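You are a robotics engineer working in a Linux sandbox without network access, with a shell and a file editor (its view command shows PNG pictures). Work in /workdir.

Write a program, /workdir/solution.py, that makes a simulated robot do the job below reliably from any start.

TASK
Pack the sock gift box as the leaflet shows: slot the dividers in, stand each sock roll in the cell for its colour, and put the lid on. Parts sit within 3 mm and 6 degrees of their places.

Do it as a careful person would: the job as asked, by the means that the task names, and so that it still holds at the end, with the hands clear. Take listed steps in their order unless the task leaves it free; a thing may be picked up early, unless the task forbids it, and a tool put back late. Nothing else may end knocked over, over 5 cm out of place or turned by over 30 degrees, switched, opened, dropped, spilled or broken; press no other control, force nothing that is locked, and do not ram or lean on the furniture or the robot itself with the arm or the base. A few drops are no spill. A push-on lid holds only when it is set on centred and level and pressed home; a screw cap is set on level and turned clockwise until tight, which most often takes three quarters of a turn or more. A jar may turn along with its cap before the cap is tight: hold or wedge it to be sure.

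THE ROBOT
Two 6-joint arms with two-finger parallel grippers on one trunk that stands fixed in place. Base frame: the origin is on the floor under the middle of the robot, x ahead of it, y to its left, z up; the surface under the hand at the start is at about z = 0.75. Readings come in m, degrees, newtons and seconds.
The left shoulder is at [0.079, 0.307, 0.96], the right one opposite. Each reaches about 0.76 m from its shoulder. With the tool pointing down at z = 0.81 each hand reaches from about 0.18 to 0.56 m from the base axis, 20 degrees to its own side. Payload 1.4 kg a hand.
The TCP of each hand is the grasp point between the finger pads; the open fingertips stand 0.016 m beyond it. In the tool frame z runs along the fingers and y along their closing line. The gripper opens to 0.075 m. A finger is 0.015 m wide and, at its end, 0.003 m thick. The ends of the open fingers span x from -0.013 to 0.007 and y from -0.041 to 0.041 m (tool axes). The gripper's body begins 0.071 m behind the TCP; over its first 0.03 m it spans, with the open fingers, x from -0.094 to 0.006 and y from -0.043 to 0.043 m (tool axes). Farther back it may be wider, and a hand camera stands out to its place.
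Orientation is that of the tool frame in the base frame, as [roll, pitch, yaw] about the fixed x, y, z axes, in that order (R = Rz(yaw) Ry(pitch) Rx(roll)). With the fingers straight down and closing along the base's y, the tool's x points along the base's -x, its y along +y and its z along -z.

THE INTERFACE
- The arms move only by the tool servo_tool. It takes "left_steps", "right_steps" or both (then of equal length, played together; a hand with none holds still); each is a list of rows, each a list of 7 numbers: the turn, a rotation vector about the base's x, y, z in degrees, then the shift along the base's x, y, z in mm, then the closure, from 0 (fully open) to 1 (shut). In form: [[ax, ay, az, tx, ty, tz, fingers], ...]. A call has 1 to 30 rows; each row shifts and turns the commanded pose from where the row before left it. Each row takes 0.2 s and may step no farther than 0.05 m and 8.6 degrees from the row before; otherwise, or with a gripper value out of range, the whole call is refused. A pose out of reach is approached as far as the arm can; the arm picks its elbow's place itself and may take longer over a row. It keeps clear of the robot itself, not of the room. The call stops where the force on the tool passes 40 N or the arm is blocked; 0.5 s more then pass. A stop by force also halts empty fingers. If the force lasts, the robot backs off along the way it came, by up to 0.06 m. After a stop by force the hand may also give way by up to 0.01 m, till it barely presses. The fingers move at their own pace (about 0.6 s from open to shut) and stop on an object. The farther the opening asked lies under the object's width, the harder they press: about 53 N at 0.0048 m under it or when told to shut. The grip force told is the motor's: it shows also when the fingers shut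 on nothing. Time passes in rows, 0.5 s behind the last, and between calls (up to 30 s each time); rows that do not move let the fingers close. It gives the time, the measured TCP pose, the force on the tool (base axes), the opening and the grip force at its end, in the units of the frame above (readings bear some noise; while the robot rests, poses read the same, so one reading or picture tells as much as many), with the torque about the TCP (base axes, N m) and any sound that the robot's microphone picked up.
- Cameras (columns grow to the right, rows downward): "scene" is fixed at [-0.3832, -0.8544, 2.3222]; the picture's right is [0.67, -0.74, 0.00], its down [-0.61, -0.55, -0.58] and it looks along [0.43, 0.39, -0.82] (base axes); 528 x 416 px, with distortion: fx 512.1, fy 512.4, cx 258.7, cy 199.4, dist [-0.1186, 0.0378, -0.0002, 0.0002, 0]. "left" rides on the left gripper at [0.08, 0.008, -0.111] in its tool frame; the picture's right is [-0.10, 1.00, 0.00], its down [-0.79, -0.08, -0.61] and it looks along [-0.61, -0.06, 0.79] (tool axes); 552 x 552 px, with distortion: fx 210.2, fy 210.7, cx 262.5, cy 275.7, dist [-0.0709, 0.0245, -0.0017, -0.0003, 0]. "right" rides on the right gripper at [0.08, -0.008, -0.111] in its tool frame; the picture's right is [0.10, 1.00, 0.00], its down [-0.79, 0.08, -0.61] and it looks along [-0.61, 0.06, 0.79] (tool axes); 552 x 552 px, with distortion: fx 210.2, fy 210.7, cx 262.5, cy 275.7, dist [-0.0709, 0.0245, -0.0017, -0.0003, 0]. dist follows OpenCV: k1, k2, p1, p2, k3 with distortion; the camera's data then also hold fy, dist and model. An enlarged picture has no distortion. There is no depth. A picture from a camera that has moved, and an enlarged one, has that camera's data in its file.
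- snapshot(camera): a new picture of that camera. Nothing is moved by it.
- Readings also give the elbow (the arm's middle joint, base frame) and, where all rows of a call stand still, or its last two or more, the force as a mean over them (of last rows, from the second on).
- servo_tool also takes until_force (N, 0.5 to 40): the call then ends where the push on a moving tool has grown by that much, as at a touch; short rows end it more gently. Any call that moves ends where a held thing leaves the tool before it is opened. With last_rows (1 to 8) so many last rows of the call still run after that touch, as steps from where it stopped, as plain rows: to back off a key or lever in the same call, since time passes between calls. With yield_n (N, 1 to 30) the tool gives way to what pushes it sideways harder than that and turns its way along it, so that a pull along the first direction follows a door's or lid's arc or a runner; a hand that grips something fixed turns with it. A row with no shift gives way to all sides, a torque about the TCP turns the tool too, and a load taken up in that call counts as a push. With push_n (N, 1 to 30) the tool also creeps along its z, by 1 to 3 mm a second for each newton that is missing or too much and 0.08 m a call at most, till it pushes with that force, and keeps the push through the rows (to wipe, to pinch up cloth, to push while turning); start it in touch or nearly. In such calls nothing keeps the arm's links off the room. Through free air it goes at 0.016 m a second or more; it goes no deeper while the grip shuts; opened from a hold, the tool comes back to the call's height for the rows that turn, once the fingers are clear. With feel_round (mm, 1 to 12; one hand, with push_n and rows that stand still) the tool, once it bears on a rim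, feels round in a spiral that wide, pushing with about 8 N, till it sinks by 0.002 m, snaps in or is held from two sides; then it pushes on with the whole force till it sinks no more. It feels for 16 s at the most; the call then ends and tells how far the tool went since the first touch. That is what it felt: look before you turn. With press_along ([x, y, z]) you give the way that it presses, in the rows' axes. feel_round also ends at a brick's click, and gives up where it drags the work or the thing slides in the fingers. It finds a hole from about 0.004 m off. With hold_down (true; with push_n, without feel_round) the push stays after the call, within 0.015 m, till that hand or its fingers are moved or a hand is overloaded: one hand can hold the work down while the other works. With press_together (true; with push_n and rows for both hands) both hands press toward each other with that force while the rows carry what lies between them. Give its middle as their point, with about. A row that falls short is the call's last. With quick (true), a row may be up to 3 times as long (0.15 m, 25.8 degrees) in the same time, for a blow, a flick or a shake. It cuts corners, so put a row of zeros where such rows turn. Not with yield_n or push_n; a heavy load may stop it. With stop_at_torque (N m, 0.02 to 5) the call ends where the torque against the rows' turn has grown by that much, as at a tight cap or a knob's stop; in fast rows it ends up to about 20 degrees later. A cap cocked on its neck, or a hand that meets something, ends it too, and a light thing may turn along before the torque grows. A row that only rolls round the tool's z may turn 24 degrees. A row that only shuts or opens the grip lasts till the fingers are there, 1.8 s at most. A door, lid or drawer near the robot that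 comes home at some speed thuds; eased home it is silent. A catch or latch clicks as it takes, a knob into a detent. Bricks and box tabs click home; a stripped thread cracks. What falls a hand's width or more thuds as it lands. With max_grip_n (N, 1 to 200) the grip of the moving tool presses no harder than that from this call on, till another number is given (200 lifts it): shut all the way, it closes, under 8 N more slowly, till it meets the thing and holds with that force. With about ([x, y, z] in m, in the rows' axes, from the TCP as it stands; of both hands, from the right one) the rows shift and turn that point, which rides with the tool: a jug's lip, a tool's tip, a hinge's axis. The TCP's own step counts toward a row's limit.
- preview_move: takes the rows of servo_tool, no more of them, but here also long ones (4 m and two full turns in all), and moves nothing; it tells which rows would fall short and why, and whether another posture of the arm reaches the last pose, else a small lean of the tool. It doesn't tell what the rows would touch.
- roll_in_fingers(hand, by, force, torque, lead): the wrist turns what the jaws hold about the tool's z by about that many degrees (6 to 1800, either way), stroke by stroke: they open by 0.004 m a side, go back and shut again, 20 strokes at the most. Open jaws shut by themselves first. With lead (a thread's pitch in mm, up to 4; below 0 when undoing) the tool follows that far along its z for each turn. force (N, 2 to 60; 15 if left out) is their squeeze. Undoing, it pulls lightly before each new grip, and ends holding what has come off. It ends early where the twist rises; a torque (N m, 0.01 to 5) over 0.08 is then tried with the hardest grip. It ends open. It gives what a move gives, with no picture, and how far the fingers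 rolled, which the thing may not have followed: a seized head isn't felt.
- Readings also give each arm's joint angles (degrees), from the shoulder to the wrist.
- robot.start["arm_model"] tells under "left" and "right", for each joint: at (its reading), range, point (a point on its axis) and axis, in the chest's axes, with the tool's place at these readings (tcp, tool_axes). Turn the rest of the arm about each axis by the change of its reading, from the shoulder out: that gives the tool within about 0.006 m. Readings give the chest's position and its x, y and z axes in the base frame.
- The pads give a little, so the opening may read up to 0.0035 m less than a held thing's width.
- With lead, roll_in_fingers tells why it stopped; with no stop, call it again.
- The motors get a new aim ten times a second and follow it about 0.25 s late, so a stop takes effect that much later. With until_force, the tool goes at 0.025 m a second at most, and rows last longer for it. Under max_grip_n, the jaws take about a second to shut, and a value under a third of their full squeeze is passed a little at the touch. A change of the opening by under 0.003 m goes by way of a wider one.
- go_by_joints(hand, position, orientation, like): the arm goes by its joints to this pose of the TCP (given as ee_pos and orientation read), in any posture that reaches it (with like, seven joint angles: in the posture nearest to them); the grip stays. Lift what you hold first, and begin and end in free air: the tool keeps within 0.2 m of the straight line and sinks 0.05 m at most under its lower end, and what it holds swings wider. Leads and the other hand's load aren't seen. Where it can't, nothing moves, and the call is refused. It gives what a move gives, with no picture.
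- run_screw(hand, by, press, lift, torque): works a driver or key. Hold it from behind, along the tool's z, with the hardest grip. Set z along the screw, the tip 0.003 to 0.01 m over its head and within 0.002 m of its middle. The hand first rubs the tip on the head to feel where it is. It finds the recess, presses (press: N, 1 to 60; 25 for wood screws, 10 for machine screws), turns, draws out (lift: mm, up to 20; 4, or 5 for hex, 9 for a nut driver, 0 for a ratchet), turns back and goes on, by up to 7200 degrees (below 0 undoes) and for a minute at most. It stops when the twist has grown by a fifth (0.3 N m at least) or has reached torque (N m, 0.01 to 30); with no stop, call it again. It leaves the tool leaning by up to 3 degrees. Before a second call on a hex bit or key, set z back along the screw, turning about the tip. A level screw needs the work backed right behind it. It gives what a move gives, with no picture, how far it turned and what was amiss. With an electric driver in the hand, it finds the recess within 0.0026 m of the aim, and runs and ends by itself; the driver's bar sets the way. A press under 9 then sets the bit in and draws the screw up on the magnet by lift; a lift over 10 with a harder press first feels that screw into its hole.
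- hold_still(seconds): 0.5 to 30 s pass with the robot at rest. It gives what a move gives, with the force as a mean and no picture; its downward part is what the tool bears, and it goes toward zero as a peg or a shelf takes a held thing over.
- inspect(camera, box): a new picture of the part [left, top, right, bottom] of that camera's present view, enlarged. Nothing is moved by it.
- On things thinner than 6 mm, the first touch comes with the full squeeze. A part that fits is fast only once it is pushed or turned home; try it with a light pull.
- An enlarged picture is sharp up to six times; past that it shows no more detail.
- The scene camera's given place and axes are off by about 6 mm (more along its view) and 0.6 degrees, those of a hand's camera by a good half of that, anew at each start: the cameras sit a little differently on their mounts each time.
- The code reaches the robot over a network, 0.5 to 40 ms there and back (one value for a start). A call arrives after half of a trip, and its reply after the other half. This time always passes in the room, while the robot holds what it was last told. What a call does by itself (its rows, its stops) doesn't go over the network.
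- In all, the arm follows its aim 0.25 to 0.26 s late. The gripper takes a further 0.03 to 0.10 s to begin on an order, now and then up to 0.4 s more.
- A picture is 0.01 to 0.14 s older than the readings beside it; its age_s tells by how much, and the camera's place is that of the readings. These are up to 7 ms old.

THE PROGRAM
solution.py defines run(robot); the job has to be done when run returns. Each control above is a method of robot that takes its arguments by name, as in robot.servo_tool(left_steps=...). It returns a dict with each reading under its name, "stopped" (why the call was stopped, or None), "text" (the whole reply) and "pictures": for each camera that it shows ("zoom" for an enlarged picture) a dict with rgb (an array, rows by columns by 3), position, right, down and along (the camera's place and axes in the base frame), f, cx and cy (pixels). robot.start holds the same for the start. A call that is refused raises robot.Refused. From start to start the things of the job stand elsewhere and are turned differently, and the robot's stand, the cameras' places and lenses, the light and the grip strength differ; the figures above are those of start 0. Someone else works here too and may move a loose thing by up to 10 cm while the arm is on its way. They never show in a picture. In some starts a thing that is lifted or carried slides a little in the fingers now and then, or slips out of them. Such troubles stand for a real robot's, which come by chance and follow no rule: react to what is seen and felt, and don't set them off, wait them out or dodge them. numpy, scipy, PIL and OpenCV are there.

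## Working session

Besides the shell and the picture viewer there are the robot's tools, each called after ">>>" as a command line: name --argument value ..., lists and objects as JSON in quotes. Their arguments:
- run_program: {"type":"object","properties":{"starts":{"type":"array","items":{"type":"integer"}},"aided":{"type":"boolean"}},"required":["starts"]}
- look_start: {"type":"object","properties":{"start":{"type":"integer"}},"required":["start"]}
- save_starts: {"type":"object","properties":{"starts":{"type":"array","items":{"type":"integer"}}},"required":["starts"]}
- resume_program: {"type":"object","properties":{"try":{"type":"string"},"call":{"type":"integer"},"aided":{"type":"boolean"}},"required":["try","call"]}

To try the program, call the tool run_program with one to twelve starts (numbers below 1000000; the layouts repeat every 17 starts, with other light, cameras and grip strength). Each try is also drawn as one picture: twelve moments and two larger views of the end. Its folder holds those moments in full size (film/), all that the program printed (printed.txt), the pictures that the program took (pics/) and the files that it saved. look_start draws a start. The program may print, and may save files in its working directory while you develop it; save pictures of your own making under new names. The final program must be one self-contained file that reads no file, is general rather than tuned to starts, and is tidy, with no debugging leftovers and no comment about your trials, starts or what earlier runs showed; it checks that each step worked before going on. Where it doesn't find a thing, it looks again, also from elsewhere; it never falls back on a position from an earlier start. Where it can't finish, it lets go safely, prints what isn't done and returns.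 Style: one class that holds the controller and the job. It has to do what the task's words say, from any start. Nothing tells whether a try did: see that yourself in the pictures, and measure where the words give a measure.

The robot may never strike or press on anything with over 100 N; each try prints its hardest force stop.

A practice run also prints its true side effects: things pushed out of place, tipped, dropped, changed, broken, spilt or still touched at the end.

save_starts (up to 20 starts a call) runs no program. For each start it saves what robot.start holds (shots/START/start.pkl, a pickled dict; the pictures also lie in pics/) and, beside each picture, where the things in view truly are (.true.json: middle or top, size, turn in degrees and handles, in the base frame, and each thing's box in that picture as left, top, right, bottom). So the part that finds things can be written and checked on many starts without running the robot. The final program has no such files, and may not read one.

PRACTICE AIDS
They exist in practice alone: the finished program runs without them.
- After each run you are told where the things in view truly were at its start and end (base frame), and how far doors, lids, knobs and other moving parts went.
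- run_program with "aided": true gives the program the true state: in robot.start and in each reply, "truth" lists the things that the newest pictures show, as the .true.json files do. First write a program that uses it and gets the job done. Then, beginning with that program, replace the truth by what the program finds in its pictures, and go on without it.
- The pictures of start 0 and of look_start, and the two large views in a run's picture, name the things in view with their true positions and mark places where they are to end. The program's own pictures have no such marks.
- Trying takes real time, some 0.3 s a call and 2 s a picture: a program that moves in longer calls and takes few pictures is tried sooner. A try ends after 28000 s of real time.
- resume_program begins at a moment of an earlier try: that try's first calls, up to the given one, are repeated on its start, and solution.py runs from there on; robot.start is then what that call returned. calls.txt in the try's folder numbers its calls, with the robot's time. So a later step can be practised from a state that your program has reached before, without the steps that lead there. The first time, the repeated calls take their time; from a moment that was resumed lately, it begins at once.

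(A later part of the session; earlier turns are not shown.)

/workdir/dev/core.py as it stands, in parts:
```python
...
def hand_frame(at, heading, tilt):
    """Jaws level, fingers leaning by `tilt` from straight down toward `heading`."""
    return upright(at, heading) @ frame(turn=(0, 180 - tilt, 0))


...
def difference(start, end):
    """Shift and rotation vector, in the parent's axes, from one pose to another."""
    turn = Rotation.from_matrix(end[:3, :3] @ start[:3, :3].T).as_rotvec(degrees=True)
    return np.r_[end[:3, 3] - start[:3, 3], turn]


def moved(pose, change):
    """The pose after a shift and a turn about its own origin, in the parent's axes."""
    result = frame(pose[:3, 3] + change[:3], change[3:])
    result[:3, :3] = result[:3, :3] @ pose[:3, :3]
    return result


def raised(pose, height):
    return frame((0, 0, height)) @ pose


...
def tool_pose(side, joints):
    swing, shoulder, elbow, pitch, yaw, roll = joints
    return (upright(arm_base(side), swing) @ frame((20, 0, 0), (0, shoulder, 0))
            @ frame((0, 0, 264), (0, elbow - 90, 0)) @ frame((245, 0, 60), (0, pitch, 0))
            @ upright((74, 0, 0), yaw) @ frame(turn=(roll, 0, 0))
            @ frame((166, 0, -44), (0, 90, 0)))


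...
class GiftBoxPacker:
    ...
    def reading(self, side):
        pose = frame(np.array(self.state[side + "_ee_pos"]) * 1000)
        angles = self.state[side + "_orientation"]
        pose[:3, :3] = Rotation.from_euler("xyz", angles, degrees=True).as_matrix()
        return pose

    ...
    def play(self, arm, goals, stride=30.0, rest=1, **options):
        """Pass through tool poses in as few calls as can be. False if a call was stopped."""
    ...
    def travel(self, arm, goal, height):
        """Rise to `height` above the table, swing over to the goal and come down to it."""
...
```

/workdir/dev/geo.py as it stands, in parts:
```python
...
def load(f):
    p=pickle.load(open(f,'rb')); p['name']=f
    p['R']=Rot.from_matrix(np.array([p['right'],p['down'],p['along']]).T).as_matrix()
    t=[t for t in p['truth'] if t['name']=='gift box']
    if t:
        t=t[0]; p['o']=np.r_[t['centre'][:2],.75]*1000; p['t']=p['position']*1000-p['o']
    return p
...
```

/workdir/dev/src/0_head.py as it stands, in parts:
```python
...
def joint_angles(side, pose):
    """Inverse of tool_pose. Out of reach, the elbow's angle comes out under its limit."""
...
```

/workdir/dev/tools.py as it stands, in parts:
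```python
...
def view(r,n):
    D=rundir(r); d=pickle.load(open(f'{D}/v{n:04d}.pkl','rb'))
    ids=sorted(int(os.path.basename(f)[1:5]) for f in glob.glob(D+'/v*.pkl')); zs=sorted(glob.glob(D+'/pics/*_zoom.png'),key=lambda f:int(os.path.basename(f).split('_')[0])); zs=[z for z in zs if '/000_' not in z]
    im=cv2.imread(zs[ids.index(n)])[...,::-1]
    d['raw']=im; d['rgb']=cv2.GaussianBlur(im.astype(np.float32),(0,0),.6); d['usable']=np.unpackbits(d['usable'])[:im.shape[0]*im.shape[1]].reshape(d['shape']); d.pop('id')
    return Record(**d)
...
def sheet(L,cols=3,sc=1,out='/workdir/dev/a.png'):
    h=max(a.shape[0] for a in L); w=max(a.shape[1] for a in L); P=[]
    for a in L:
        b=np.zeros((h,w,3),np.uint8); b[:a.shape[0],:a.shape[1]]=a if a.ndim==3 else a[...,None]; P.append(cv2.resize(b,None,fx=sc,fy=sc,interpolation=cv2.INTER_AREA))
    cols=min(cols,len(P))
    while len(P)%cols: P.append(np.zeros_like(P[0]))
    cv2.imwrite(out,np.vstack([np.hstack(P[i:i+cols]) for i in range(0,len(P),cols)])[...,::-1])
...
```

View /workdir/dev/a.png

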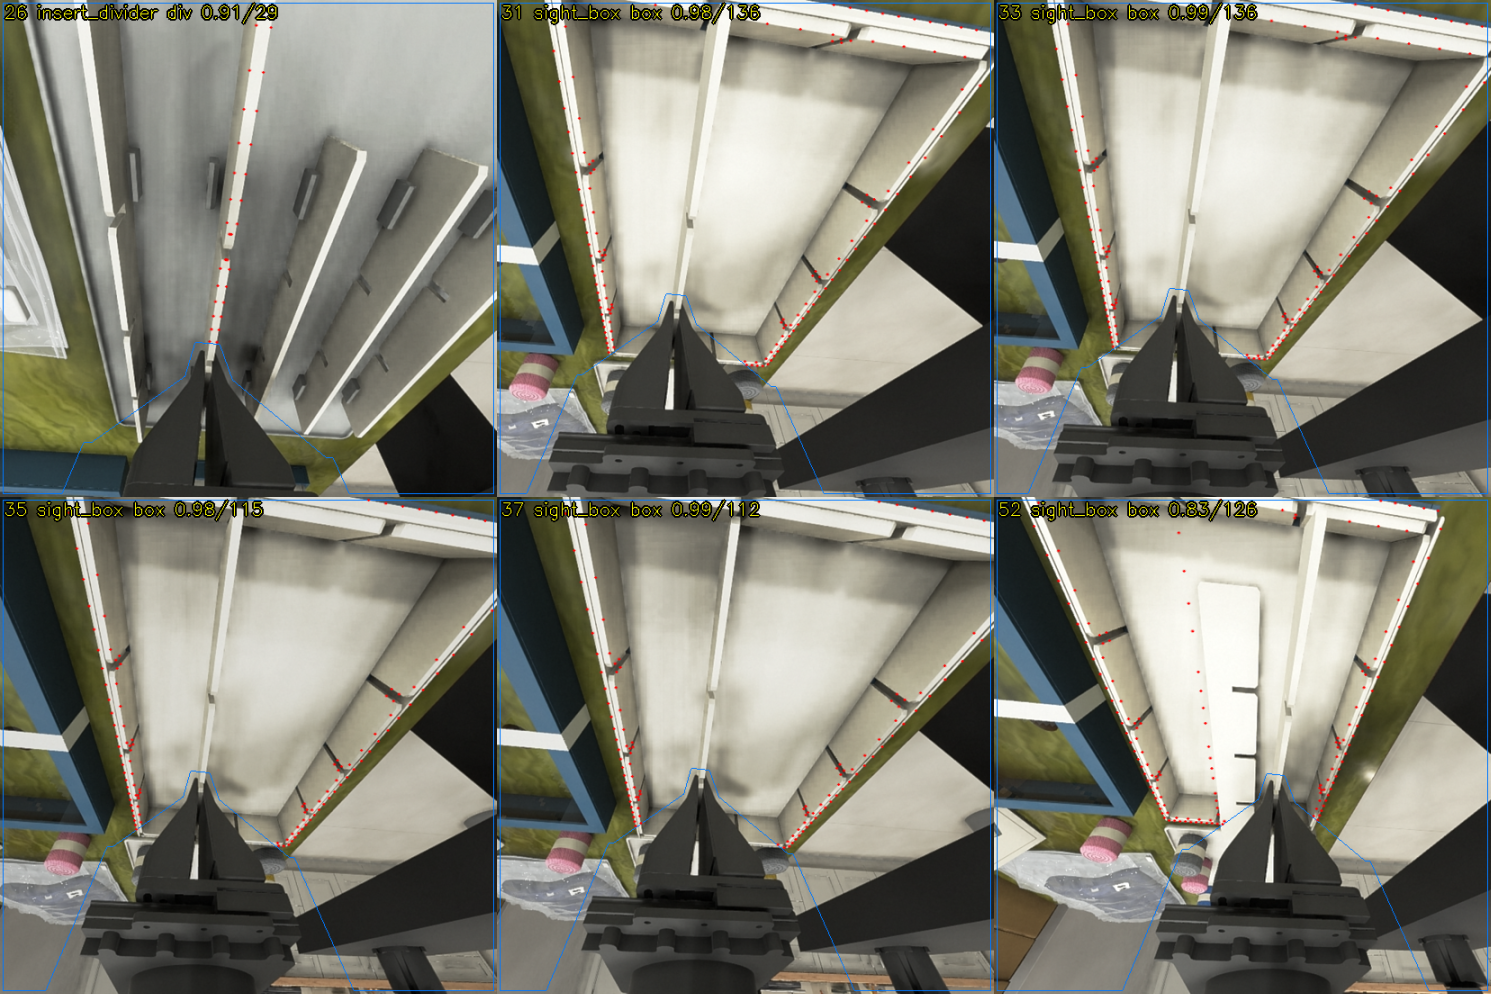

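```bash
cd /workdir; cat > solution.py <<'E'
import sys; sys.path.insert(0,"/workdir/dev")
import wrap, pickle
from core import *
def body(p):
    rng=np.random.default_rng(1); D=[]
    for arm,at,h,t in ((p.right,(400,-60,880),90,10),(p.right,(520,-400,880),0,20),(p.left,(300,350,880),30,10)):
        base=hand_frame(at,h,t); p.travel(arm,base,130); x=np.zeros(6)
        for k in range(36):
            x=0.6*x+rng.normal(size=6)*(5,5,7,.7,.7,.7)*rng.choice([.4,1,1])
            p.play(arm,[moved(base,x)],stride=15,rest=1)
            D.append((arm.side,arm.command,p.reading(arm.side),p.state[arm.side+'_joint angles'],p.state[arm.side+'_force'],0))
            if k%9==8:
                p.play(arm,[],rest=8)
                D.append((arm.side,arm.command,p.reading(arm.side),p.state[arm.side+'_joint angles'],p.state[arm.side+'_force'],1))
    pickle.dump(D,open('moves.pkl','wb'))
def run(robot): wrap.run(robot,body)
E
```

```text
(no output)
```

>>> run_program --starts '[0,5,8]'

```text
start 0: the program ran to its end; ended at 139 s after 123 calls; force stops 0; side effects: none; picture: runs/008_start0/film.png
truly, at the start (base frame, m): gift box middle [0.39, -0.2, 0.771], turned -90.0 degrees; long divider middle [0.44, -0.515, 0.772], turned -90.0 degrees; long divider middle [0.48, -0.515, 0.772], turned -90.0 degrees; short divider middle [0.32, -0.515, 0.772], turned -90.0 degrees; short divider middle [0.36, -0.515, 0.772], turned -90.0 degrees; short divider middle [0.4, -0.515, 0.772], turned -90.0 degrees; pink sock roll middle [0.421, 0.015, 0.78], turned -78.0 degrees; yellow sock roll middle [0.368, 0.284, 0.776], turned -113.0 degrees; green sock roll middle [0.462, 0.163, 0.78], turned -4.0 degrees; red sock roll middle [0.288, 0.322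, 0.776], turned 135.0 degrees; blue sock roll middle [0.341, 0.144, 0.78], turned -80.0 degrees; grey sock roll middle [0.326, 0.067, 0.78], turned -171.0 degrees; grey sock roll middle [0.28, 0.005, 0.776], turned -35.0 degrees; blue sock roll middle [0.636, -0.021, 0.776], turned 119.0 degrees; red sock roll middle [0.451, 0.346, 0.776], turned -157.0 degrees; green sock roll middle [0.407, 0.082, 0.78], turned -105.0 degrees
truly, at the end (base frame, m): gift box middle [0.39, -0.2, 0.771], turned -90.0 degrees; long divider middle [0.44, -0.515, 0.772], turned -90.0 degrees; long divider middle [0.48, -0.515, 0.772], turned -90.0 degrees; short divider middle [0.32, -0.515, 0.772], turned -90.0 degrees; short divider middle [0.36, -0.515, 0.772], turned -90.0 degrees; short divider middle [0.4, -0.515, 0.772], turned -90.0 degrees; pink sock roll middle [0.421, 0.015, 0.78], turned -78.0 degrees; yellow sock roll middle [0.368, 0.284, 0.776], turned -113.0 degrees; green sock roll middle [0.462, 0.163, 0.78], turned -4.0 degrees; red sock roll middle [0.288, 0.322, 0.776], turned 135.0 degrees; blue sock roll middle [0.341, 0.144, 0.78], turned -80.0 degrees; grey sock roll middle [0.326, 0.067, 0.78], turned -171.0 degrees; grey sock roll middle [0.28, 0.005, 0.776], turned -35.0 degrees; blue sock roll middle [0.636, -0.021, 0.776], turned 119.0 degrees; red sock roll middle [0.451, 0.346, 0.776], turned -157.0 degrees; green sock roll middle [0.407, 0.082, 0.78], turned -105.0 degrees

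start 5: the program ran to its end; ended at 141 s after 123 calls; force stops 0; side effects: none; picture: runs/008_start5/film.png
truly, at the start (base frame, m): gift box middle [0.39, 0.0, 0.771], turned -90.0 degrees; long divider middle [0.44, -0.315, 0.772], turned -90.0 degrees; long divider middle [0.48, -0.315, 0.772], turned -90.0 degrees; short divider middle [0.32, -0.315, 0.772], turned -90.0 degrees; short divider middle [0.36, -0.315, 0.772], turned -90.0 degrees; short divider middle [0.4, -0.315, 0.772], turned -90.0 degrees; pink sock roll middle [0.578, 0.19, 0.776], turned -35.0 degrees; yellow sock roll middle [0.271, 0.289, 0.776], turned -25.0 degrees; green sock roll middle [0.41, 0.536, 0.776], turned -90.0 degrees; red sock roll middle [0.29, 0.486, 0.776], turned -90.0 degrees; blue sock roll middle [0.4, 0.349, 0.78], turned 58.0 degrees; grey sock roll middle [0.471, 0.213, 0.78], turned 95.0 degrees; grey sock roll middle [0.319, 0.15, 0.776], turned 83.0 degrees; blue sock roll middle [0.471, 0.417, 0.78], turned 169.0 degrees; red sock roll middle [0.485, 0.49, 0.776], turned -71.0 degrees; green sock roll middle [0.327, 0.387, 0.78], turned 10.0 degrees
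truly, at the end (base frame, m): gift box middle [0.39, 0.0, 0.771], turned -90.0 degrees; long divider middle [0.44, -0.315, 0.772], turned -90.0 degrees; long divider middle [0.48, -0.315, 0.772], turned -90.0 degrees; short divider middle [0.32, -0.315, 0.772], turned -90.0 degrees; short divider middle [0.36, -0.315, 0.772], turned -90.0 degrees; short divider middle [0.4, -0.315, 0.772], turned -90.0 degrees; pink sock roll middle [0.578, 0.19, 0.776], turned -35.0 degrees; yellow sock roll middle [0.271, 0.289, 0.776], turned -25.0 degrees; green sock roll middle [0.41, 0.536, 0.776], turned -90.0 degrees; red sock roll middle [0.29, 0.486, 0.776], turned -90.0 degrees; blue sock roll middle [0.4, 0.349, 0.78], turned 58.0 degrees; grey sock roll middle [0.471, 0.213, 0.78], turned 95.0 degrees; grey sock roll middle [0.319, 0.15, 0.776], turned 83.0 degrees; blue sock roll middle [0.471, 0.417, 0.78], turned 169.0 degrees; red sock roll middle [0.485, 0.49, 0.776], turned -71.0 degrees; green sock roll middle [0.357, 0.31, 0.78], turned 11.0 degrees

start 8: the program ran to its end; ended at 141 s after 123 calls; force stops 0; side effects: none; picture: runs/008_start8/film.png
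truly, at the start (base frame, m): gift box middle [0.44, -0.15, 0.771], turned -90.0 degrees; long divider middle [0.49, -0.465, 0.772], turned -90.0 degrees; long divider middle [0.53, -0.465, 0.772], turned -90.0 degrees; short divider middle [0.37, -0.465, 0.772], turned -90.0 degrees; short divider middle [0.41, -0.465, 0.772], turned -90.0 degrees; short divider middle [0.45, -0.465, 0.772], turned -90.0 degrees; pink sock roll middle [0.45, 0.063, 0.78], turned -90.0 degrees; yellow sock roll middle [0.379, 0.131, 0.78], turned -53.0 degrees; green sock roll middle [0.521, 0.199, 0.78], turned -16.0 degrees; red sock roll middle [0.379, 0.267, 0.78], turned 21.0 degrees; blue sock roll middle [0.519, 0.356, 0.776], turned 92.0 degrees; grey sock roll middle [0.701, 0.01, 0.776], turned 2.0 degrees; grey sock roll middle [0.379, 0.063, 0.78], turned 132.0 degrees; blue sock roll middle [0.521, 0.267, 0.78], turned 169.0 degrees; red sock roll middle [0.449, 0.177, 0.78], turned -104.0 degrees; green sock roll middle [0.448, 0.4, 0.776], turned 178.0 degrees
truly, at the end (base frame, m): gift box middle [0.44, -0.15, 0.771], turned -90.0 degrees; long divider middle [0.49, -0.465, 0.772], turned -90.0 degrees; long divider middle [0.53, -0.465, 0.772], turned -90.0 degrees; short divider middle [0.37, -0.465, 0.772], turned -90.0 degrees; short divider middle [0.41, -0.465, 0.772], turned -90.0 degrees; short divider middle [0.45, -0.465, 0.772], turned -90.0 degrees; pink sock roll middle [0.45, 0.063, 0.78], turned -90.0 degrees; yellow sock roll middle [0.379, 0.131, 0.78], turned -53.0 degrees; green sock roll middle [0.521, 0.199, 0.78], turned -16.0 degrees; red sock roll middle [0.379, 0.267, 0.78], turned 21.0 degrees; blue sock roll middle [0.519, 0.356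, 0.776], turned 92.0 degrees; grey sock roll middle [0.701, 0.01, 0.776], turned 2.0 degrees; grey sock roll middle [0.379, 0.063, 0.78], turned 132.0 degrees; blue sock roll middle [0.521, 0.267, 0.78], turned 169.0 degrees; red sock roll middle [0.449, 0.177, 0.78], turned -104.0 degrees; green sock roll middle [0.448, 0.4, 0.776], turned 178.0 degrees
```

```bash
cd /workdir/dev; cat > fr.py <<'E'
from tools import *
import matplotlib; matplotlib.use('Agg'); import matplotlib.pyplot as plt
fig,ax=plt.subplots(3,6,figsize=(17,8))
for r,s in enumerate((0,5,8)):
    D=pickle.load(open(f'../runs/008_start{s}/moves.pkl','rb'))
    for k in range(3):
        d=D[40*k:40*k+40]
        C=np.array([joint_angles(x[0],x[1]) for x in d]); Q=np.array([joint_angles(x[0],x[2]) for x in d])
        for j in range(6): ax[r,j].plot(np.diff(Q[:,j]),(C-Q)[1:,j],'.'); ax[r,j].grid(True); ax[r,j].set_xlim(-2,2)
        if r==0: print([np.round(Q[i]-Q[i-1],2).tolist() for i in range(40) if d[i][5]])
plt.tight_layout(); plt.savefig('a.png',dpi=85)
E
python3 fr.py
```

```text
Traceback (most recent call last):
  File "/workdir/dev/fr.py", line 2, in <module>
    import matplotlib; matplotlib.use('Agg'); import matplotlib.pyplot as plt
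    ^^^^^^^^^^^^^^^^^
ModuleNotFoundError: No module named 'matplotlib'
```

View /workdir/dev/a.png

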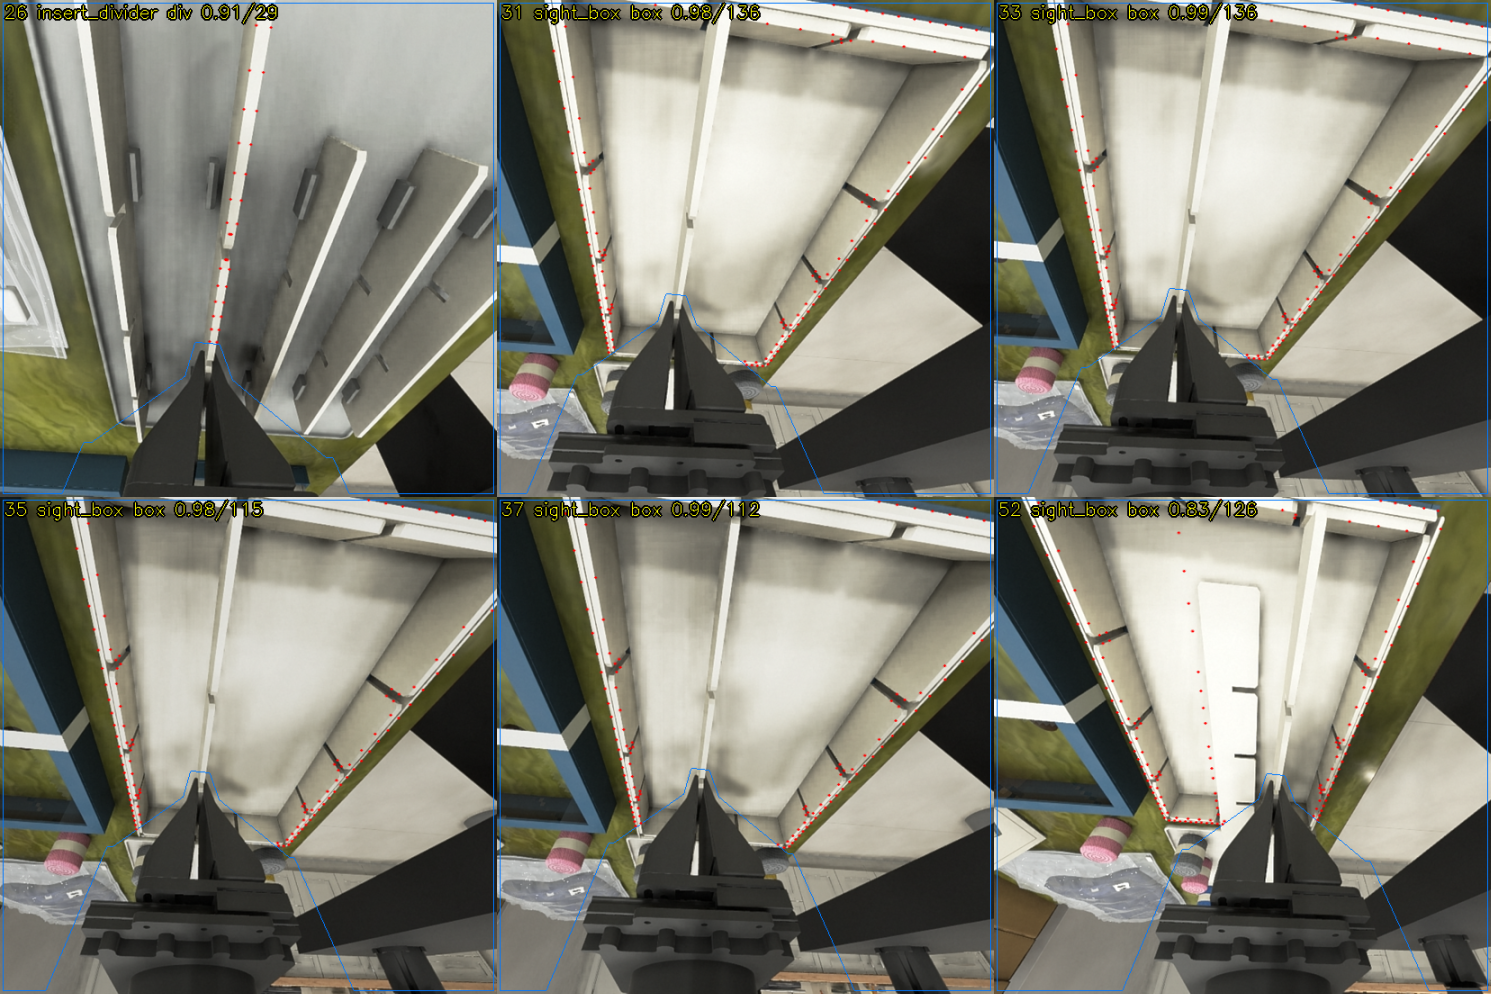

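```bash
cd /workdir/dev; rm a.png; cat > fr.py <<'E'
from tools import *
for r,s in enumerate((0,5,8)):
    D=pickle.load(open(f'../runs/008_start{s}/moves.pkl','rb'))
    for k in range(3):
        d=D[40*k:40*k+40]
        C=np.array([joint_angles(x[0],x[1]) for x in d]); Q=np.array([joint_angles(x[0],x[2]) for x in d])
        dq=np.diff(Q,axis=0); e=(C-Q)[1:]; o=''
        for j in range(6):
            p=e[dq[:,j]>.12,j]; m=e[dq[:,j]<-.12,j]
            o+=f' | {(p.mean()+m.mean())/2:5.2f} ±{(p.mean()-m.mean())/2:4.2f} s{np.r_[p-p.mean(),m-m.mean()].std():.2f}'
        print(s,k,o)
        if r==0 and k==0:
            print([np.round(Q[i]-Q[i-1],2).tolist() for i in range(40) if d[i][5]])
            for i in range(22): print(np.diff(C,axis=0)[i],dq[i],e[i])
E
python3 fr.py
```

```text
0 0  |  0.07 ±0.11 s0.11 |  0.05 ±0.38 s0.24 | -0.20 ±0.26 s0.35 |  0.14 ±0.21 s0.29 |  0.04 ±0.21 s0.10 |  0.11 ±0.10 s0.14
[[-0.01, 0.02, -0.03, 0.03, 0.01, -0.11], [-0.01, 0.02, -0.03, 0.01, 0.0, -0.01], [0.01, 0.01, -0.04, 0.03, -0.0, 0.01], [-0.01, -0.01, 0.02, -0.01, 0.0, -0.01]]
[-0.22  0.72 -1.56  0.92  0.26  0.38] [-0.23  0.86 -1.78  1.05  0.23  0.24] [ 0.18  0.34 -0.33  0.15  0.13  0.19]
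[-0.15 -1.43  1.59 -0.59 -0.19  0.21] [ 0.02 -1.08  1.47 -0.4  -0.01  0.12] [ 0.01 -0.01 -0.21 -0.03 -0.05  0.28]
[ 0.1  -1.01  1.32 -1.18 -0.26  0.28] [-0.04 -0.86  1.26 -1.04 -0.24  0.35] [ 0.15 -0.16 -0.15 -0.17 -0.08  0.21]
[-0.55  0.97 -1.29  1.69  1.12 -0.06] [-0.35  0.1  -0.33  0.8   0.7   0.07] [-0.05  0.71 -1.1   0.72  0.35  0.08]
[ 0.19  1.5  -2.92  0.52 -1.27 -0.63] [ 0.13  1.83 -3.68  1.11 -0.69 -0.46] [ 0.01  0.37 -0.34  0.13 -0.23 -0.09]
[-0.36 -1.6   4.46 -3.16 -0.19 -0.6 ] [-0.38 -0.35  3.6  -2.6  -0.13 -0.86] [ 0.03 -0.88  0.52 -0.42 -0.28  0.17]
[-0.24 -0.63  0.    0.68  0.9   0.24] [-0.32 -1.4   0.93 -0.32  0.42 -0.01] [ 0.12 -0.12 -0.41  0.58  0.2   0.41]
[ 0.23  0.71 -1.31  1.24 -0.16 -0.14] [ 0.23  0.11 -0.95  1.08 -0.07  0.19] [ 0.11  0.48 -0.77  0.74  0.1   0.08]
[0. 0. 0. 0. 0. 0.] [-0.01  0.02 -0.03  0.03  0.01 -0.11] [ 0.12  0.46 -0.74  0.71  0.09  0.19]
[ 0.89 -0.54  0.95 -0.68 -1.08  0.43] [ 0.72 -0.01 -0.   -0.01 -0.9   0.31] [ 0.29 -0.07  0.21  0.04 -0.1   0.32]
[ 0.63  0.54 -1.61  2.03 -0.38 -0.33] [ 0.63  0.05 -0.85  1.63 -0.25 -0.18] [ 0.3   0.42 -0.55  0.43 -0.23  0.17]
[ 0.29 -0.86  1.68 -1.9   0.74  1.72] [ 0.42 -0.06  0.75 -1.15  0.26  1.36] [ 0.17 -0.39  0.39 -0.32  0.25  0.53]
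[-0.39 -0.29  0.58 -0.6  -0.01 -0.3 ] [-0.12 -0.25  0.82 -0.67 -0.08  0.19] [-0.1  -0.43  0.15 -0.24  0.32  0.04]
[-0.56  0.59 -0.38  0.15  0.51 -1.04] [-0.53  0.07 -0.01 -0.18  0.42 -0.9 ] [-0.13  0.09 -0.22  0.09  0.41 -0.1 ]
[-0.03 -1.14  2.61 -3.07 -0.3  -0.04] [-0.25 -0.34  1.82 -2.37  0.09 -0.22] [ 0.09 -0.71  0.58 -0.61  0.02  0.07]
[ 0.6  -0.55  1.94 -1.1   0.59  0.12] [ 0.53 -1.06  2.87 -2.06  0.31  0.08] [ 0.15 -0.2  -0.35  0.35  0.3   0.12]
[-0.35  2.21 -3.36  2.45 -0.08 -0.19] [-0.1   1.44 -2.91  2.19  0.03 -0.  ] [-0.1   0.57 -0.8   0.61  0.18 -0.07]
[-0.18 -0.08 -0.89  1.07 -0.02  0.09] [-0.15  0.09 -0.99  1.13  0.05 -0.08] [-0.13  0.4  -0.7   0.56  0.11  0.1 ]
[0. 0. 0. 0. 0. 0.] [-0.01  0.02 -0.03  0.01  0.   -0.01] [-0.13  0.38 -0.67  0.54  0.11  0.11]
[-0.38 -0.7   0.62 -0.49  0.04  0.28] [-0.37 -0.15  0.11  0.03 -0.01  0.13] [-0.14 -0.16 -0.16  0.02  0.16  0.26]
[-1.43  1.86 -0.81 -1.29  0.1  -1.39] [-1.56  1.65 -1.07 -1.23  0.04 -1.04] [-0.01  0.04  0.1  -0.04  0.23 -0.08]
[ 1.07 -0.44  0.65 -0.15 -0.1   1.35] [ 0.88 -0.22  1.38 -0.64 -0.01  0.99] [ 0.18 -0.18 -0.63  0.45  0.14  0.28]
0 1  |  0.04 ±0.13 s0.11 | -0.02 ±0.44 s0.20 | -0.10 ±0.30 s0.34 |  0.00 ±0.26 s0.26 |  0.10 ±0.22 s0.11 |  0.04 ±0.18 s0.16
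0 2  |  0.07 ±0.19 s0.17 | -0.05 ±0.23 s0.17 | -0.02 ±0.20 s0.20 | -0.04 ±0.20 s0.23 | -0.05 ±0.23 s0.15 |  0.04 ±0.15 s0.23
5 0  |  0.06 ±0.17 s0.13 |  0.00 ±0.37 s0.21 |  0.04 ±0.20 s0.30 | -0.13 ±0.21 s0.29 | -0.01 ±0.18 s0.12 |  0.16 ±0.17 s0.16
5 1  |  0.03 ±0.07 s0.15 | -0.13 ±0.40 s0.19 |  0.26 ±0.26 s0.25 | -0.24 ±0.27 s0.20 |  0.05 ±0.20 s0.17 |  0.01 ±0.16 s0.17
5 2  |  0.01 ±0.13 s0.24 | -0.00 ±0.24 s0.25 |  0.05 ±0.23 s0.25 | -0.07 ±0.19 s0.20 |  0.02 ±0.17 s0.14 |  0.07 ±0.16 s0.28
8 0  |  0.02 ±0.12 s0.10 | -0.08 ±0.36 s0.15 | -0.10 ±0.21 s0.24 |  0.11 ±0.19 s0.20 |  0.03 ±0.17 s0.14 | -0.06 ±0.19 s0.15
8 1  |  0.02 ±0.14 s0.10 | -0.02 ±0.42 s0.25 | -0.25 ±0.25 s0.22 |  0.18 ±0.24 s0.19 |  0.02 ±0.19 s0.13 | -0.06 ±0.23 s0.13
8 2  |  0.01 ±0.16 s0.14 | -0.04 ±0.25 s0.14 | -0.01 ±0.28 s0.17 | -0.04 ±0.22 s0.15 |  0.08 ±0.21 s0.15 |  0.03 ±0.18 s0.16
```

```bash
cd /workdir/dev; cat > fr.py <<'E'
from tools import *
from scipy.optimize import least_squares
S=[]
for r,s in enumerate((0,5,8)):
    D=pickle.load(open(f'../runs/008_start{s}/moves.pkl','rb'))
    for k in range(3):
        d=D[40*k:40*k+40]
        S.append((np.array([joint_angles(x[0],x[1]) for x in d]),np.array([joint_angles(x[0],x[2]) for x in d]),[x[5] for x in d],np.array([x[4] for x in d])))
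# regression of the error after a real move on earlier errors and steps
for j in range(6):
    A=[];y=[]
    for m,(C,Q,R,F) in enumerate(S):
        keep=[i for i in range(40) if not R[i]]; C=C[keep];Q=Q[keep]; e=(C-Q)[:,j]; c=C[:,j]; q=Q[:,j]
        for i in range(3,len(e)):
            if abs(q[i]-q[i-1])>.2:
                A.append([np.sign(q[i]-q[i-1]),c[i]-c[i-1],c[i-1]-c[i-2],e[i-1],e[i-2],e[i-3],*np.eye(9)[m]]); y.append(e[i])
    x,*_=np.linalg.lstsq(np.array(A),np.array(y),rcond=None); print(j,len(y),x[:6],(np.array(A)@x-y).std().round(3), x[6:])
E
python3 fr.py
```

```text
0 176 [ 0.1   0.05 -0.07  0.41 -0.03  0.05] 0.132 [ 0.05  0.05  0.02  0.05  0.04 -0.01  0.02  0.04 -0.01]
1 164 [ 0.22  0.07 -0.02 -0.02  0.02 -0.02] 0.193 [ 0.    0.01 -0.03 -0.01 -0.06 -0.01 -0.14  0.04 -0.02]
2 257 [ 0.16  0.04 -0.02  0.2   0.01 -0.05] 0.258 [-0.17 -0.1  -0.02  0.02  0.21  0.09 -0.07 -0.19  0.  ]
3 262 [ 0.08  0.08 -0.03  0.27 -0.07 -0.  ] 0.205 [ 0.12  0.02 -0.05 -0.09 -0.16 -0.07  0.07  0.14 -0.05]
4 161 [ 0.1   0.14 -0.04  0.24 -0.01 -0.05] 0.111 [ 0.09  0.08 -0.04  0.01  0.06  0.01  0.02  0.    0.06]
5 209 [ 0.04  0.13 -0.03  0.39 -0.05 -0.05] 0.161 [ 0.09  0.06  0.02  0.13  0.02  0.06 -0.03 -0.03  0.02]
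```

```bash
cd /workdir; cat > solution.py <<'E'
import sys; sys.path.insert(0,"/workdir/dev")
import wrap, pickle
from core import *
def body(p):
    rng=np.random.default_rng(1); D=[]
    arm=p.right; base=hand_frame((420,-60,860),90,10); p.travel(arm,base,130)
    def rec(tag): D.append((tag,arm.command,p.reading(arm.side),p.state[arm.side+'_force']))
    for step,stride,n in ((2,15,10),(1,15,12),(5,0.5,5)):
        p.play(arm,[raised(base,20)]); rec('up')
        for k in range(n): p.play(arm,[raised(base,20-step*(k+1))],stride=stride); rec(f'down{step}')
    p.play(arm,[raised(base,20)]); rec('up')
    for k in range(4): p.play(arm,[raised(base,20+.05*(-1)**i) for i in range(6)]); rec('tiny')
    dead=np.array([.15,.38,.28,.25,.21,.18])
    for name,amps in (('ditherA',(2.2,1.9,1.6,1.3,1.0,.7)),('ditherB',(1.6,1.4,1.2,1.0)),('ditherC',(3,2.7,2.4,2.1,1.8,1.5,1.2,.9)),('none',())):
        for k in range(10):
            g=moved(base,rng.normal(size=6)*(4,4,6,.5,.5,.5)); q=joint_angles('right',g)
            p.play(arm,[g]+[tool_pose('right',q+dead*a*(-1)**i*(1,1,-1,1,1,1)) for i,a in enumerate(amps)]+[g]*bool(amps),stride=40); rec(name)
    for k in range(10):
        g=moved(base,rng.normal(size=6)*(4,4,6,.5,.5,.5)); p.play(arm,[g],stride=1); rec('slow')
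    pickle.dump(D,open('moves.pkl','wb'))
def run(robot): wrap.run(robot,body)
E
cat > dev/fr2.py <<'E'
from tools import *
np.set_printoptions(precision=1)
R=[pickle.load(open(f,'rb')) for f in sorted(glob.glob('/workdir/runs/009_*/moves.pkl'))]
for i in range(len(R[0])):
    if R[0][i][0][:2] in('up','do','ti'): print(R[0][i][0],*[difference(D[i][1],D[i][2]) for D in R])
for t in ('ditherA','ditherB','ditherC','none','slow'):
    for D in R:
        e=np.array([difference(d[1],d[2]) for d in D if d[0]==t]); print(t,e.mean(0),e.std(0))
E
```

```text
(no output)
```

>>> run_program --starts '[0,8]' --aided true

```text
start 0: the program ran to its end; ended at 156 s after 86 calls; force stops 0; side effects: none; picture: runs/009_start0/film.png
truly, at the start (base frame, m): gift box middle [0.39, -0.2, 0.771], turned -90.0 degrees; long divider middle [0.44, -0.515, 0.772], turned -90.0 degrees; long divider middle [0.48, -0.515, 0.772], turned -90.0 degrees; short divider middle [0.32, -0.515, 0.772], turned -90.0 degrees; short divider middle [0.36, -0.515, 0.772], turned -90.0 degrees; short divider middle [0.4, -0.515, 0.772], turned -90.0 degrees; pink sock roll middle [0.421, 0.015, 0.78], turned -78.0 degrees; yellow sock roll middle [0.368, 0.284, 0.776], turned -113.0 degrees; green sock roll middle [0.462, 0.163, 0.78], turned -4.0 degrees; red sock roll middle [0.288, 0.322, 0.776], turned 135.0 degrees; blue sock roll middle [0.341, 0.144, 0.78], turned -80.0 degrees; grey sock roll middle [0.326, 0.067, 0.78], turned -171.0 degrees; grey sock roll middle [0.28, 0.005, 0.776], turned -35.0 degrees; blue sock roll middle [0.636, -0.021, 0.776], turned 119.0 degrees; red sock roll middle [0.451, 0.346, 0.776], turned -157.0 degrees; green sock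 roll middle [0.407, 0.082, 0.78], turned -105.0 degrees
truly, at the end (base frame, m): gift box middle [0.39, -0.2, 0.771], turned -90.0 degrees; long divider middle [0.44, -0.515, 0.772], turned -90.0 degrees; long divider middle [0.48, -0.515, 0.772], turned -90.0 degrees; short divider middle [0.32, -0.515, 0.772], turned -90.0 degrees; short divider middle [0.36, -0.515, 0.772], turned -90.0 degrees; short divider middle [0.4, -0.515, 0.772], turned -90.0 degrees; pink sock roll middle [0.421, 0.015, 0.78], turned -78.0 degrees; yellow sock roll middle [0.368, 0.284, 0.776], turned -113.0 degrees; green sock roll middle [0.462, 0.163, 0.78], turned -4.0 degrees; red sock roll middle [0.288, 0.322, 0.776], turned 135.0 degrees; blue sock roll middle [0.341, 0.144, 0.78], turned -80.0 degrees; grey sock roll middle [0.326, 0.067, 0.78], turned -171.0 degrees; grey sock roll middle [0.28, 0.005, 0.776], turned -35.0 degrees; blue sock roll middle [0.636, -0.021, 0.776], turned 119.0 degrees; red sock roll middle [0.451, 0.346, 0.776], turned -157.0 degrees; green sock roll middle [0.407, 0.082, 0.78], turned -105.0 degrees

start 8: the program ran to its end; ended at 158 s after 86 calls; force stops 0; side effects: none; picture: runs/009_start8/film.png
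truly, at the start (base frame, m): gift box middle [0.44, -0.15, 0.771], turned -90.0 degrees; long divider middle [0.49, -0.465, 0.772], turned -90.0 degrees; long divider middle [0.53, -0.465, 0.772], turned -90.0 degrees; short divider middle [0.37, -0.465, 0.772], turned -90.0 degrees; short divider middle [0.41, -0.465, 0.772], turned -90.0 degrees; short divider middle [0.45, -0.465, 0.772], turned -90.0 degrees; pink sock roll middle [0.45, 0.063, 0.78], turned -90.0 degrees; yellow sock roll middle [0.379, 0.131, 0.78], turned -53.0 degrees; green sock roll middle [0.521, 0.199, 0.78], turned -16.0 degrees; red sock roll middle [0.379, 0.267, 0.78], turned 21.0 degrees; blue sock roll middle [0.519, 0.356, 0.776], turned 92.0 degrees; grey sock roll middle [0.701, 0.01, 0.776], turned 2.0 degrees; grey sock roll middle [0.379, 0.063, 0.78], turned 132.0 degrees; blue sock roll middle [0.521, 0.267, 0.78], turned 169.0 degrees; red sock roll middle [0.449, 0.177, 0.78], turned -104.0 degrees; green sock roll middle [0.448, 0.4, 0.776], turned 178.0 degrees
truly, at the end (base frame, m): gift box middle [0.44, -0.15, 0.771], turned -90.0 degrees; long divider middle [0.49, -0.465, 0.772], turned -90.0 degrees; long divider middle [0.53, -0.465, 0.772], turned -90.0 degrees; short divider middle [0.37, -0.465, 0.772], turned -90.0 degrees; short divider middle [0.41, -0.465, 0.772], turned -90.0 degrees; short divider middle [0.45, -0.465, 0.772], turned -90.0 degrees; pink sock roll middle [0.45, 0.063, 0.78], turned -90.0 degrees; yellow sock roll middle [0.379, 0.131, 0.78], turned -53.0 degrees; green sock roll middle [0.521, 0.199, 0.78], turned -16.0 degrees; red sock roll middle [0.379, 0.267, 0.78], turned 21.0 degrees; blue sock roll middle [0.519, 0.356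, 0.776], turned 92.0 degrees; grey sock roll middle [0.701, 0.01, 0.776], turned 2.0 degrees; grey sock roll middle [0.379, 0.063, 0.78], turned 132.0 degrees; blue sock roll middle [0.521, 0.267, 0.78], turned 169.0 degrees; red sock roll middle [0.449, 0.177, 0.78], turned -104.0 degrees; green sock roll middle [0.448, 0.4, 0.776], turned 178.0 degrees
```

```bash
cd /workdir/dev; python3 fr2.py
```

```text
up [-0.9 -2.1 -5.3 -0.7  0.3 -0.4] [-0.6 -3.2 -7.2 -0.6  0.6 -0.3]
down2 [-0.8 -1.8 -3.5 -0.7  0.2 -0.4] [-0.7 -2.8 -5.3 -0.6  0.5 -0.3]
down2 [-0.2 -1.8 -1.4 -0.5  0.  -0.4] [ 0.3 -2.2 -3.1 -0.5  0.3 -0.2]
down2 [ 0.4 -1.8 -0.5 -0.4 -0.1 -0.3] [ 0.6 -1.8 -2.7 -0.4  0.2 -0.3]
down2 [ 0.8 -1.4  0.9 -0.3 -0.3 -0.4] [ 1.  -1.4 -0.9 -0.3  0.1 -0.2]
down2 [ 0.6 -1.6  1.3 -0.3 -0.3 -0.4] [ 1.2 -1.3 -0.9 -0.2  0.  -0.2]
down2 [ 1.6 -0.7  2.5 -0.2 -0.5 -0.4] [ 0.3 -1.4 -0.5 -0.3  0.1 -0.2]
down2 [ 1.2 -1.7  2.3 -0.2 -0.5 -0.3] [ 1.2 -1.2  1.2 -0.1 -0.2 -0.2]
down2 [ 1.5 -1.3  2.1 -0.2 -0.5 -0.3] [ 1.4 -1.   1.5 -0.1 -0.2 -0.2]
down2 [ 1.2 -0.4  2.5 -0.1 -0.6 -0.2] [ 1.5 -0.8  2.8 -0.  -0.3 -0.3]
down2 [ 1.4 -0.8  2.4 -0.2 -0.4 -0.3] [ 0.9 -1.4  2.2 -0.1 -0.3 -0.3]
up [-1.  -2.4 -5.9 -0.7  0.3 -0.2] [ 0.1 -2.1 -5.1 -0.5  0.3 -0.1]
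down1 [-0.9 -2.5 -4.8 -0.7  0.3 -0.2] [ 0.1 -1.9 -4.  -0.5  0.3 -0.1]
down1 [-0.4 -2.2 -3.9 -0.6  0.2 -0.3] [ 0.1 -1.8 -3.  -0.5  0.3 -0.1]
down1 [ 0.  -1.9 -2.9 -0.6  0.1 -0.3] [ 0.4 -1.5 -2.2 -0.4  0.2 -0.2]
down1 [ 0.  -1.9 -1.9 -0.6  0.1 -0.3] [ 0.8 -1.1 -1.5 -0.3  0.1 -0.2]
down1 [ 0.7 -1.3 -1.6 -0.4 -0.1 -0.2] [ 0.8 -1.1 -0.5 -0.3  0.1 -0.2]
down1 [ 0.7 -1.3 -0.6 -0.4 -0.1 -0.2] [ 1.1 -1.  -0.2 -0.3  0.  -0.2]
down1 [ 0.5 -1.3 -1.3 -0.4 -0.1 -0.2] [ 1.1 -0.8 -0.4 -0.2 -0.1 -0.1]
down1 [-0.3 -1.4 -1.6 -0.5 -0.1 -0.2] [ 0.8 -1.  -0.2 -0.2  0.  -0.2]
down1 [ 0.2 -1.4 -0.6 -0.4 -0.1 -0.2] [ 0.7 -1.1 -0.8 -0.2  0.  -0.2]
down1 [ 0.8 -1.1  0.3 -0.3 -0.2 -0.2] [ 0.6 -1.1  0.2 -0.2  0.  -0.2]
down1 [ 0.2 -0.9  0.5 -0.3 -0.2 -0.1] [ 0.  -1.4 -0.4 -0.3  0.  -0.2]
down1 [ 0.2 -1.   0.2 -0.3 -0.3 -0.3] [ 0.2 -1.   0.3 -0.2 -0.1 -0.1]
up [-0.6 -1.9 -5.  -0.6  0.2 -0.2] [-1.4 -2.5 -6.9 -0.6  0.5 -0.1]
down5 [ 0.7 -0.7 -1.3 -0.4 -0.1 -0.1] [ 0.7 -1.  -1.8 -0.2  0.  -0.1]
down5 [ 0.9 -1.2  0.5 -0.3 -0.3 -0.3] [ 1.  -0.6  0.1 -0.1 -0.2 -0.1]
down5 [ 0.3 -1.   2.  -0.2 -0.3 -0.2] [ 0.7 -0.7  1.7 -0.1 -0.2 -0.1]
down5 [ 0.  -0.7 -0.3 -0.2 -0.4 -0.2] [ 0.8 -0.   1.   0.  -0.3 -0.1]
down5 [ 0.8 -0.   1.7 -0.1 -0.5 -0.2] [ 1.1 -0.2  1.2 -0.  -0.4 -0.2]
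up [-2.3 -3.  -7.5 -0.7  0.4 -0.2] [-1.  -1.9 -7.8 -0.6  0.5 -0.1]
tiny [ 0.1 -1.2 -3.5 -0.4  0.  -0.1] [-0.9 -1.8 -7.7 -0.6  0.5 -0.1]
tiny [-0.1 -1.2 -3.1 -0.5  0.  -0.1] [-0.9 -1.7 -7.5 -0.5  0.4 -0.1]
tiny [-0.7 -0.5 -3.6 -0.5  0.  -0.1] [-0.8 -1.7 -7.4 -0.5  0.4 -0.1]
tiny [-0.3 -1.3 -3.6 -0.5  0.  -0.1] [-0.1 -1.3 -6.9 -0.4  0.3 -0. ]
ditherA [-0.5 -0.3 -2.3 -0.1  0.1  0. ] [0.8 0.7 0.6 0.1 0.1 0.1]
ditherA [-0.1 -0.6 -3.  -0.1  0.  -0. ] [0.3 0.3 0.5 0.1 0.1 0.1]
ditherB [ 0.1 -1.  -2.8 -0.2  0.1  0.1] [0.6 0.6 0.6 0.1 0.1 0.1]
ditherB [ 0.  -0.8 -3.3 -0.1  0.1 -0.1] [0.4 0.5 1.1 0.1 0.1 0.1]
ditherC [ 0.1 -0.  -0.9 -0.   0.1  0. ] [0.7 0.6 1.1 0.1 0.1 0.1]
ditherC [ 0.  -0.4 -2.7 -0.1  0.1 -0. ] [0.4 0.3 0.7 0.1 0.1 0. ]
none [ 0.1  0.2 -2.1 -0.1  0.2  0. ] [1.3 1.  2.3 0.3 0.3 0.2]
none [ 1.  -0.6 -1.5  0.1  0.2 -0. ] [1.6 0.8 2.2 0.2 0.2 0.3]
slow [ 0.1  0.5 -0.4 -0.   0.2  0.2] [1.1 0.7 1.7 0.1 0.3 0.2]
slow [ 0.1  0.1 -1.8 -0.1  0.3  0. ] [1.  1.  1.8 0.2 0.3 0.2]
```

```bash
cd /workdir/dev
cat > t.py <<'E'
from tools import *
L=[]
for r,n,c in (('007_start5',26,(125,240)),('007_start5',26,(385,190)),('007_start5',26,(250,275)),('007_start5',52,(245,130)),('007_start5',52,(250,225)),('007_start5',31,(320,50))):
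    v=view(r,n); a=v.raw[max(c[1]-50,0):c[1]+50,c[0]-50:c[0]+50]; L.append(cv2.resize(a,None,fx=4,fy=4,interpolation=cv2.INTER_CUBIC))
for r,n in (('007_start5',16),('007_start5',19),('007_start5',80),('007_start0',88),('007_start0',94),('007_start0',96)):
    try: L.append(cv2.resize(view(r,n).raw,(400,400),interpolation=cv2.INTER_AREA))
    except Exception as e: print(r,n,e)
sheet(L,4)
E
python3 t.py; ./lg 007_start0 86 99 -v | cut -c1-150; ./lg 007_start13 | tail -22 | head -14
```

```text
007_start0 88 [Errno 2] No such file or directory: '/workdir/runs/007_start0/v0088.pkl'
 #86 t105.5 r n5 d [1.7 2.3 43.2] at [363. -188. 820.9] F [0.5,0.4,-0.2] op 12.2 g 0.0 
#86 >> slot_divider 158.0 0 0.0 
#86 plan 9.51 170.0 -90.42 -0.0 
#86 >> take_divider right 158.0 . 
 #87 t112.0 r n30 d [-28. -270.4 18.3] at [338.7 -455.1 843.3] F [-1.7,0.7,0.2] op 30.2 g 0.0 
 #88 t113.9 r n7 d [-18.9 -47.8 -25.4] at [321.7 -505.4 819.2] F [-0.1,-0.1,0.7] op 30.2 g 0.1 
 #90 t114.9 r n2 d [1.8 -3.4 -5.1] at [322.1 -507.1 813.8] F [-0.7,0.1,0.5] op 30.2 g 0.2 
 #91 t115.9 r n2 d [-2.2 -1.3 -1.5] at [320.4 -509. 812.3] F [0.3,0.4,-0.4] op 30.2 g 0.0 
#92 plan 9.51 170.0 -90.44 -0.0 
#92 >> take_divider right 158.0 . 
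 #93 t117.3 r n4 d [0.4 26.6 6.8] at [318.1 -484.8 820.1] F [-0.1,-0.2,-0.6] op 30.2 g 0.1 
#94 plan 9.48 170.0 -90.38 -0.0 
#94 >> take_divider right 158.0 . 
 #95 t118.7 r n4 d [40.1 -22.6 -0.7] at [358.4 -503.9 818.6] F [-1.2,0.2,0.9] op 30.2 g 0.0 
 #97 t119.7 r n2 d [2.6 -2.2 -5.1] at [359. -504.1 811.7] F [-0.4,0.9,0.4] op 30.2 g 0.0 
 #98 t120.6 r n2 d [1.1 -3.2 -0.1] at [361.7 -507.8 811.6] F [-0.6,0.7,0.4] op 30.2 g 0.2 
Traceback (most recent call last): 
 File "/workdir/dev/wrap.py",line 59,in run 
 try: (body or Dev.pack)(p) 
 ~~~~~~~~~~~~~~~~~~^^^ 
 File "/workdir/dev/core.py",line 777,in pack 
 self.slot_divider(SHORT,0,line) 
 ~~~~~~~~~~~~~~~~~^^^^^^^^^^^^^^^^ 
 File "/workdir/dev/wrap.py",line 47,in f 
 return getattr(core.GiftBoxPacker,name)(s,*a,**k) 
 ~~~~~~~~~~~~~~~~~~~~~~~~~~~~~~~~^^^^^^^^^^ 
 File "/workdir/dev/core.py",line 764,in slot_divider 
 raise RuntimeError("a divider would not go in") 
RuntimeError: a divider would not go in 
 
END 99 calls 120.6 s; real 182 
#44 >> take_divider right 209.0 . 
#46 >> find_dividers 209.0 
#50 plan 7.28 140.0 -89.98 90.0 
#50 >> take_divider right 209.0 . 
#52 >> find_dividers 209.0 
#56 plan 7.28 140.0 -89.94 90.0 
#56 >> take_divider right 209.0 . 
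Traceback (most recent call last): 
 File "/workdir/dev/wrap.py",line 59,in run 
 try: (body or Dev.pack)(p) 
 ~~~~~~~~~~~~~~~~~~^^^ 
 File "/workdir/dev/core.py",line 775,in pack 
 self.slot_divider(LONG,1,line) 
 ~~~~~~~~~~~~~~~~~^^^^^^^^^^^^^^^ 
```

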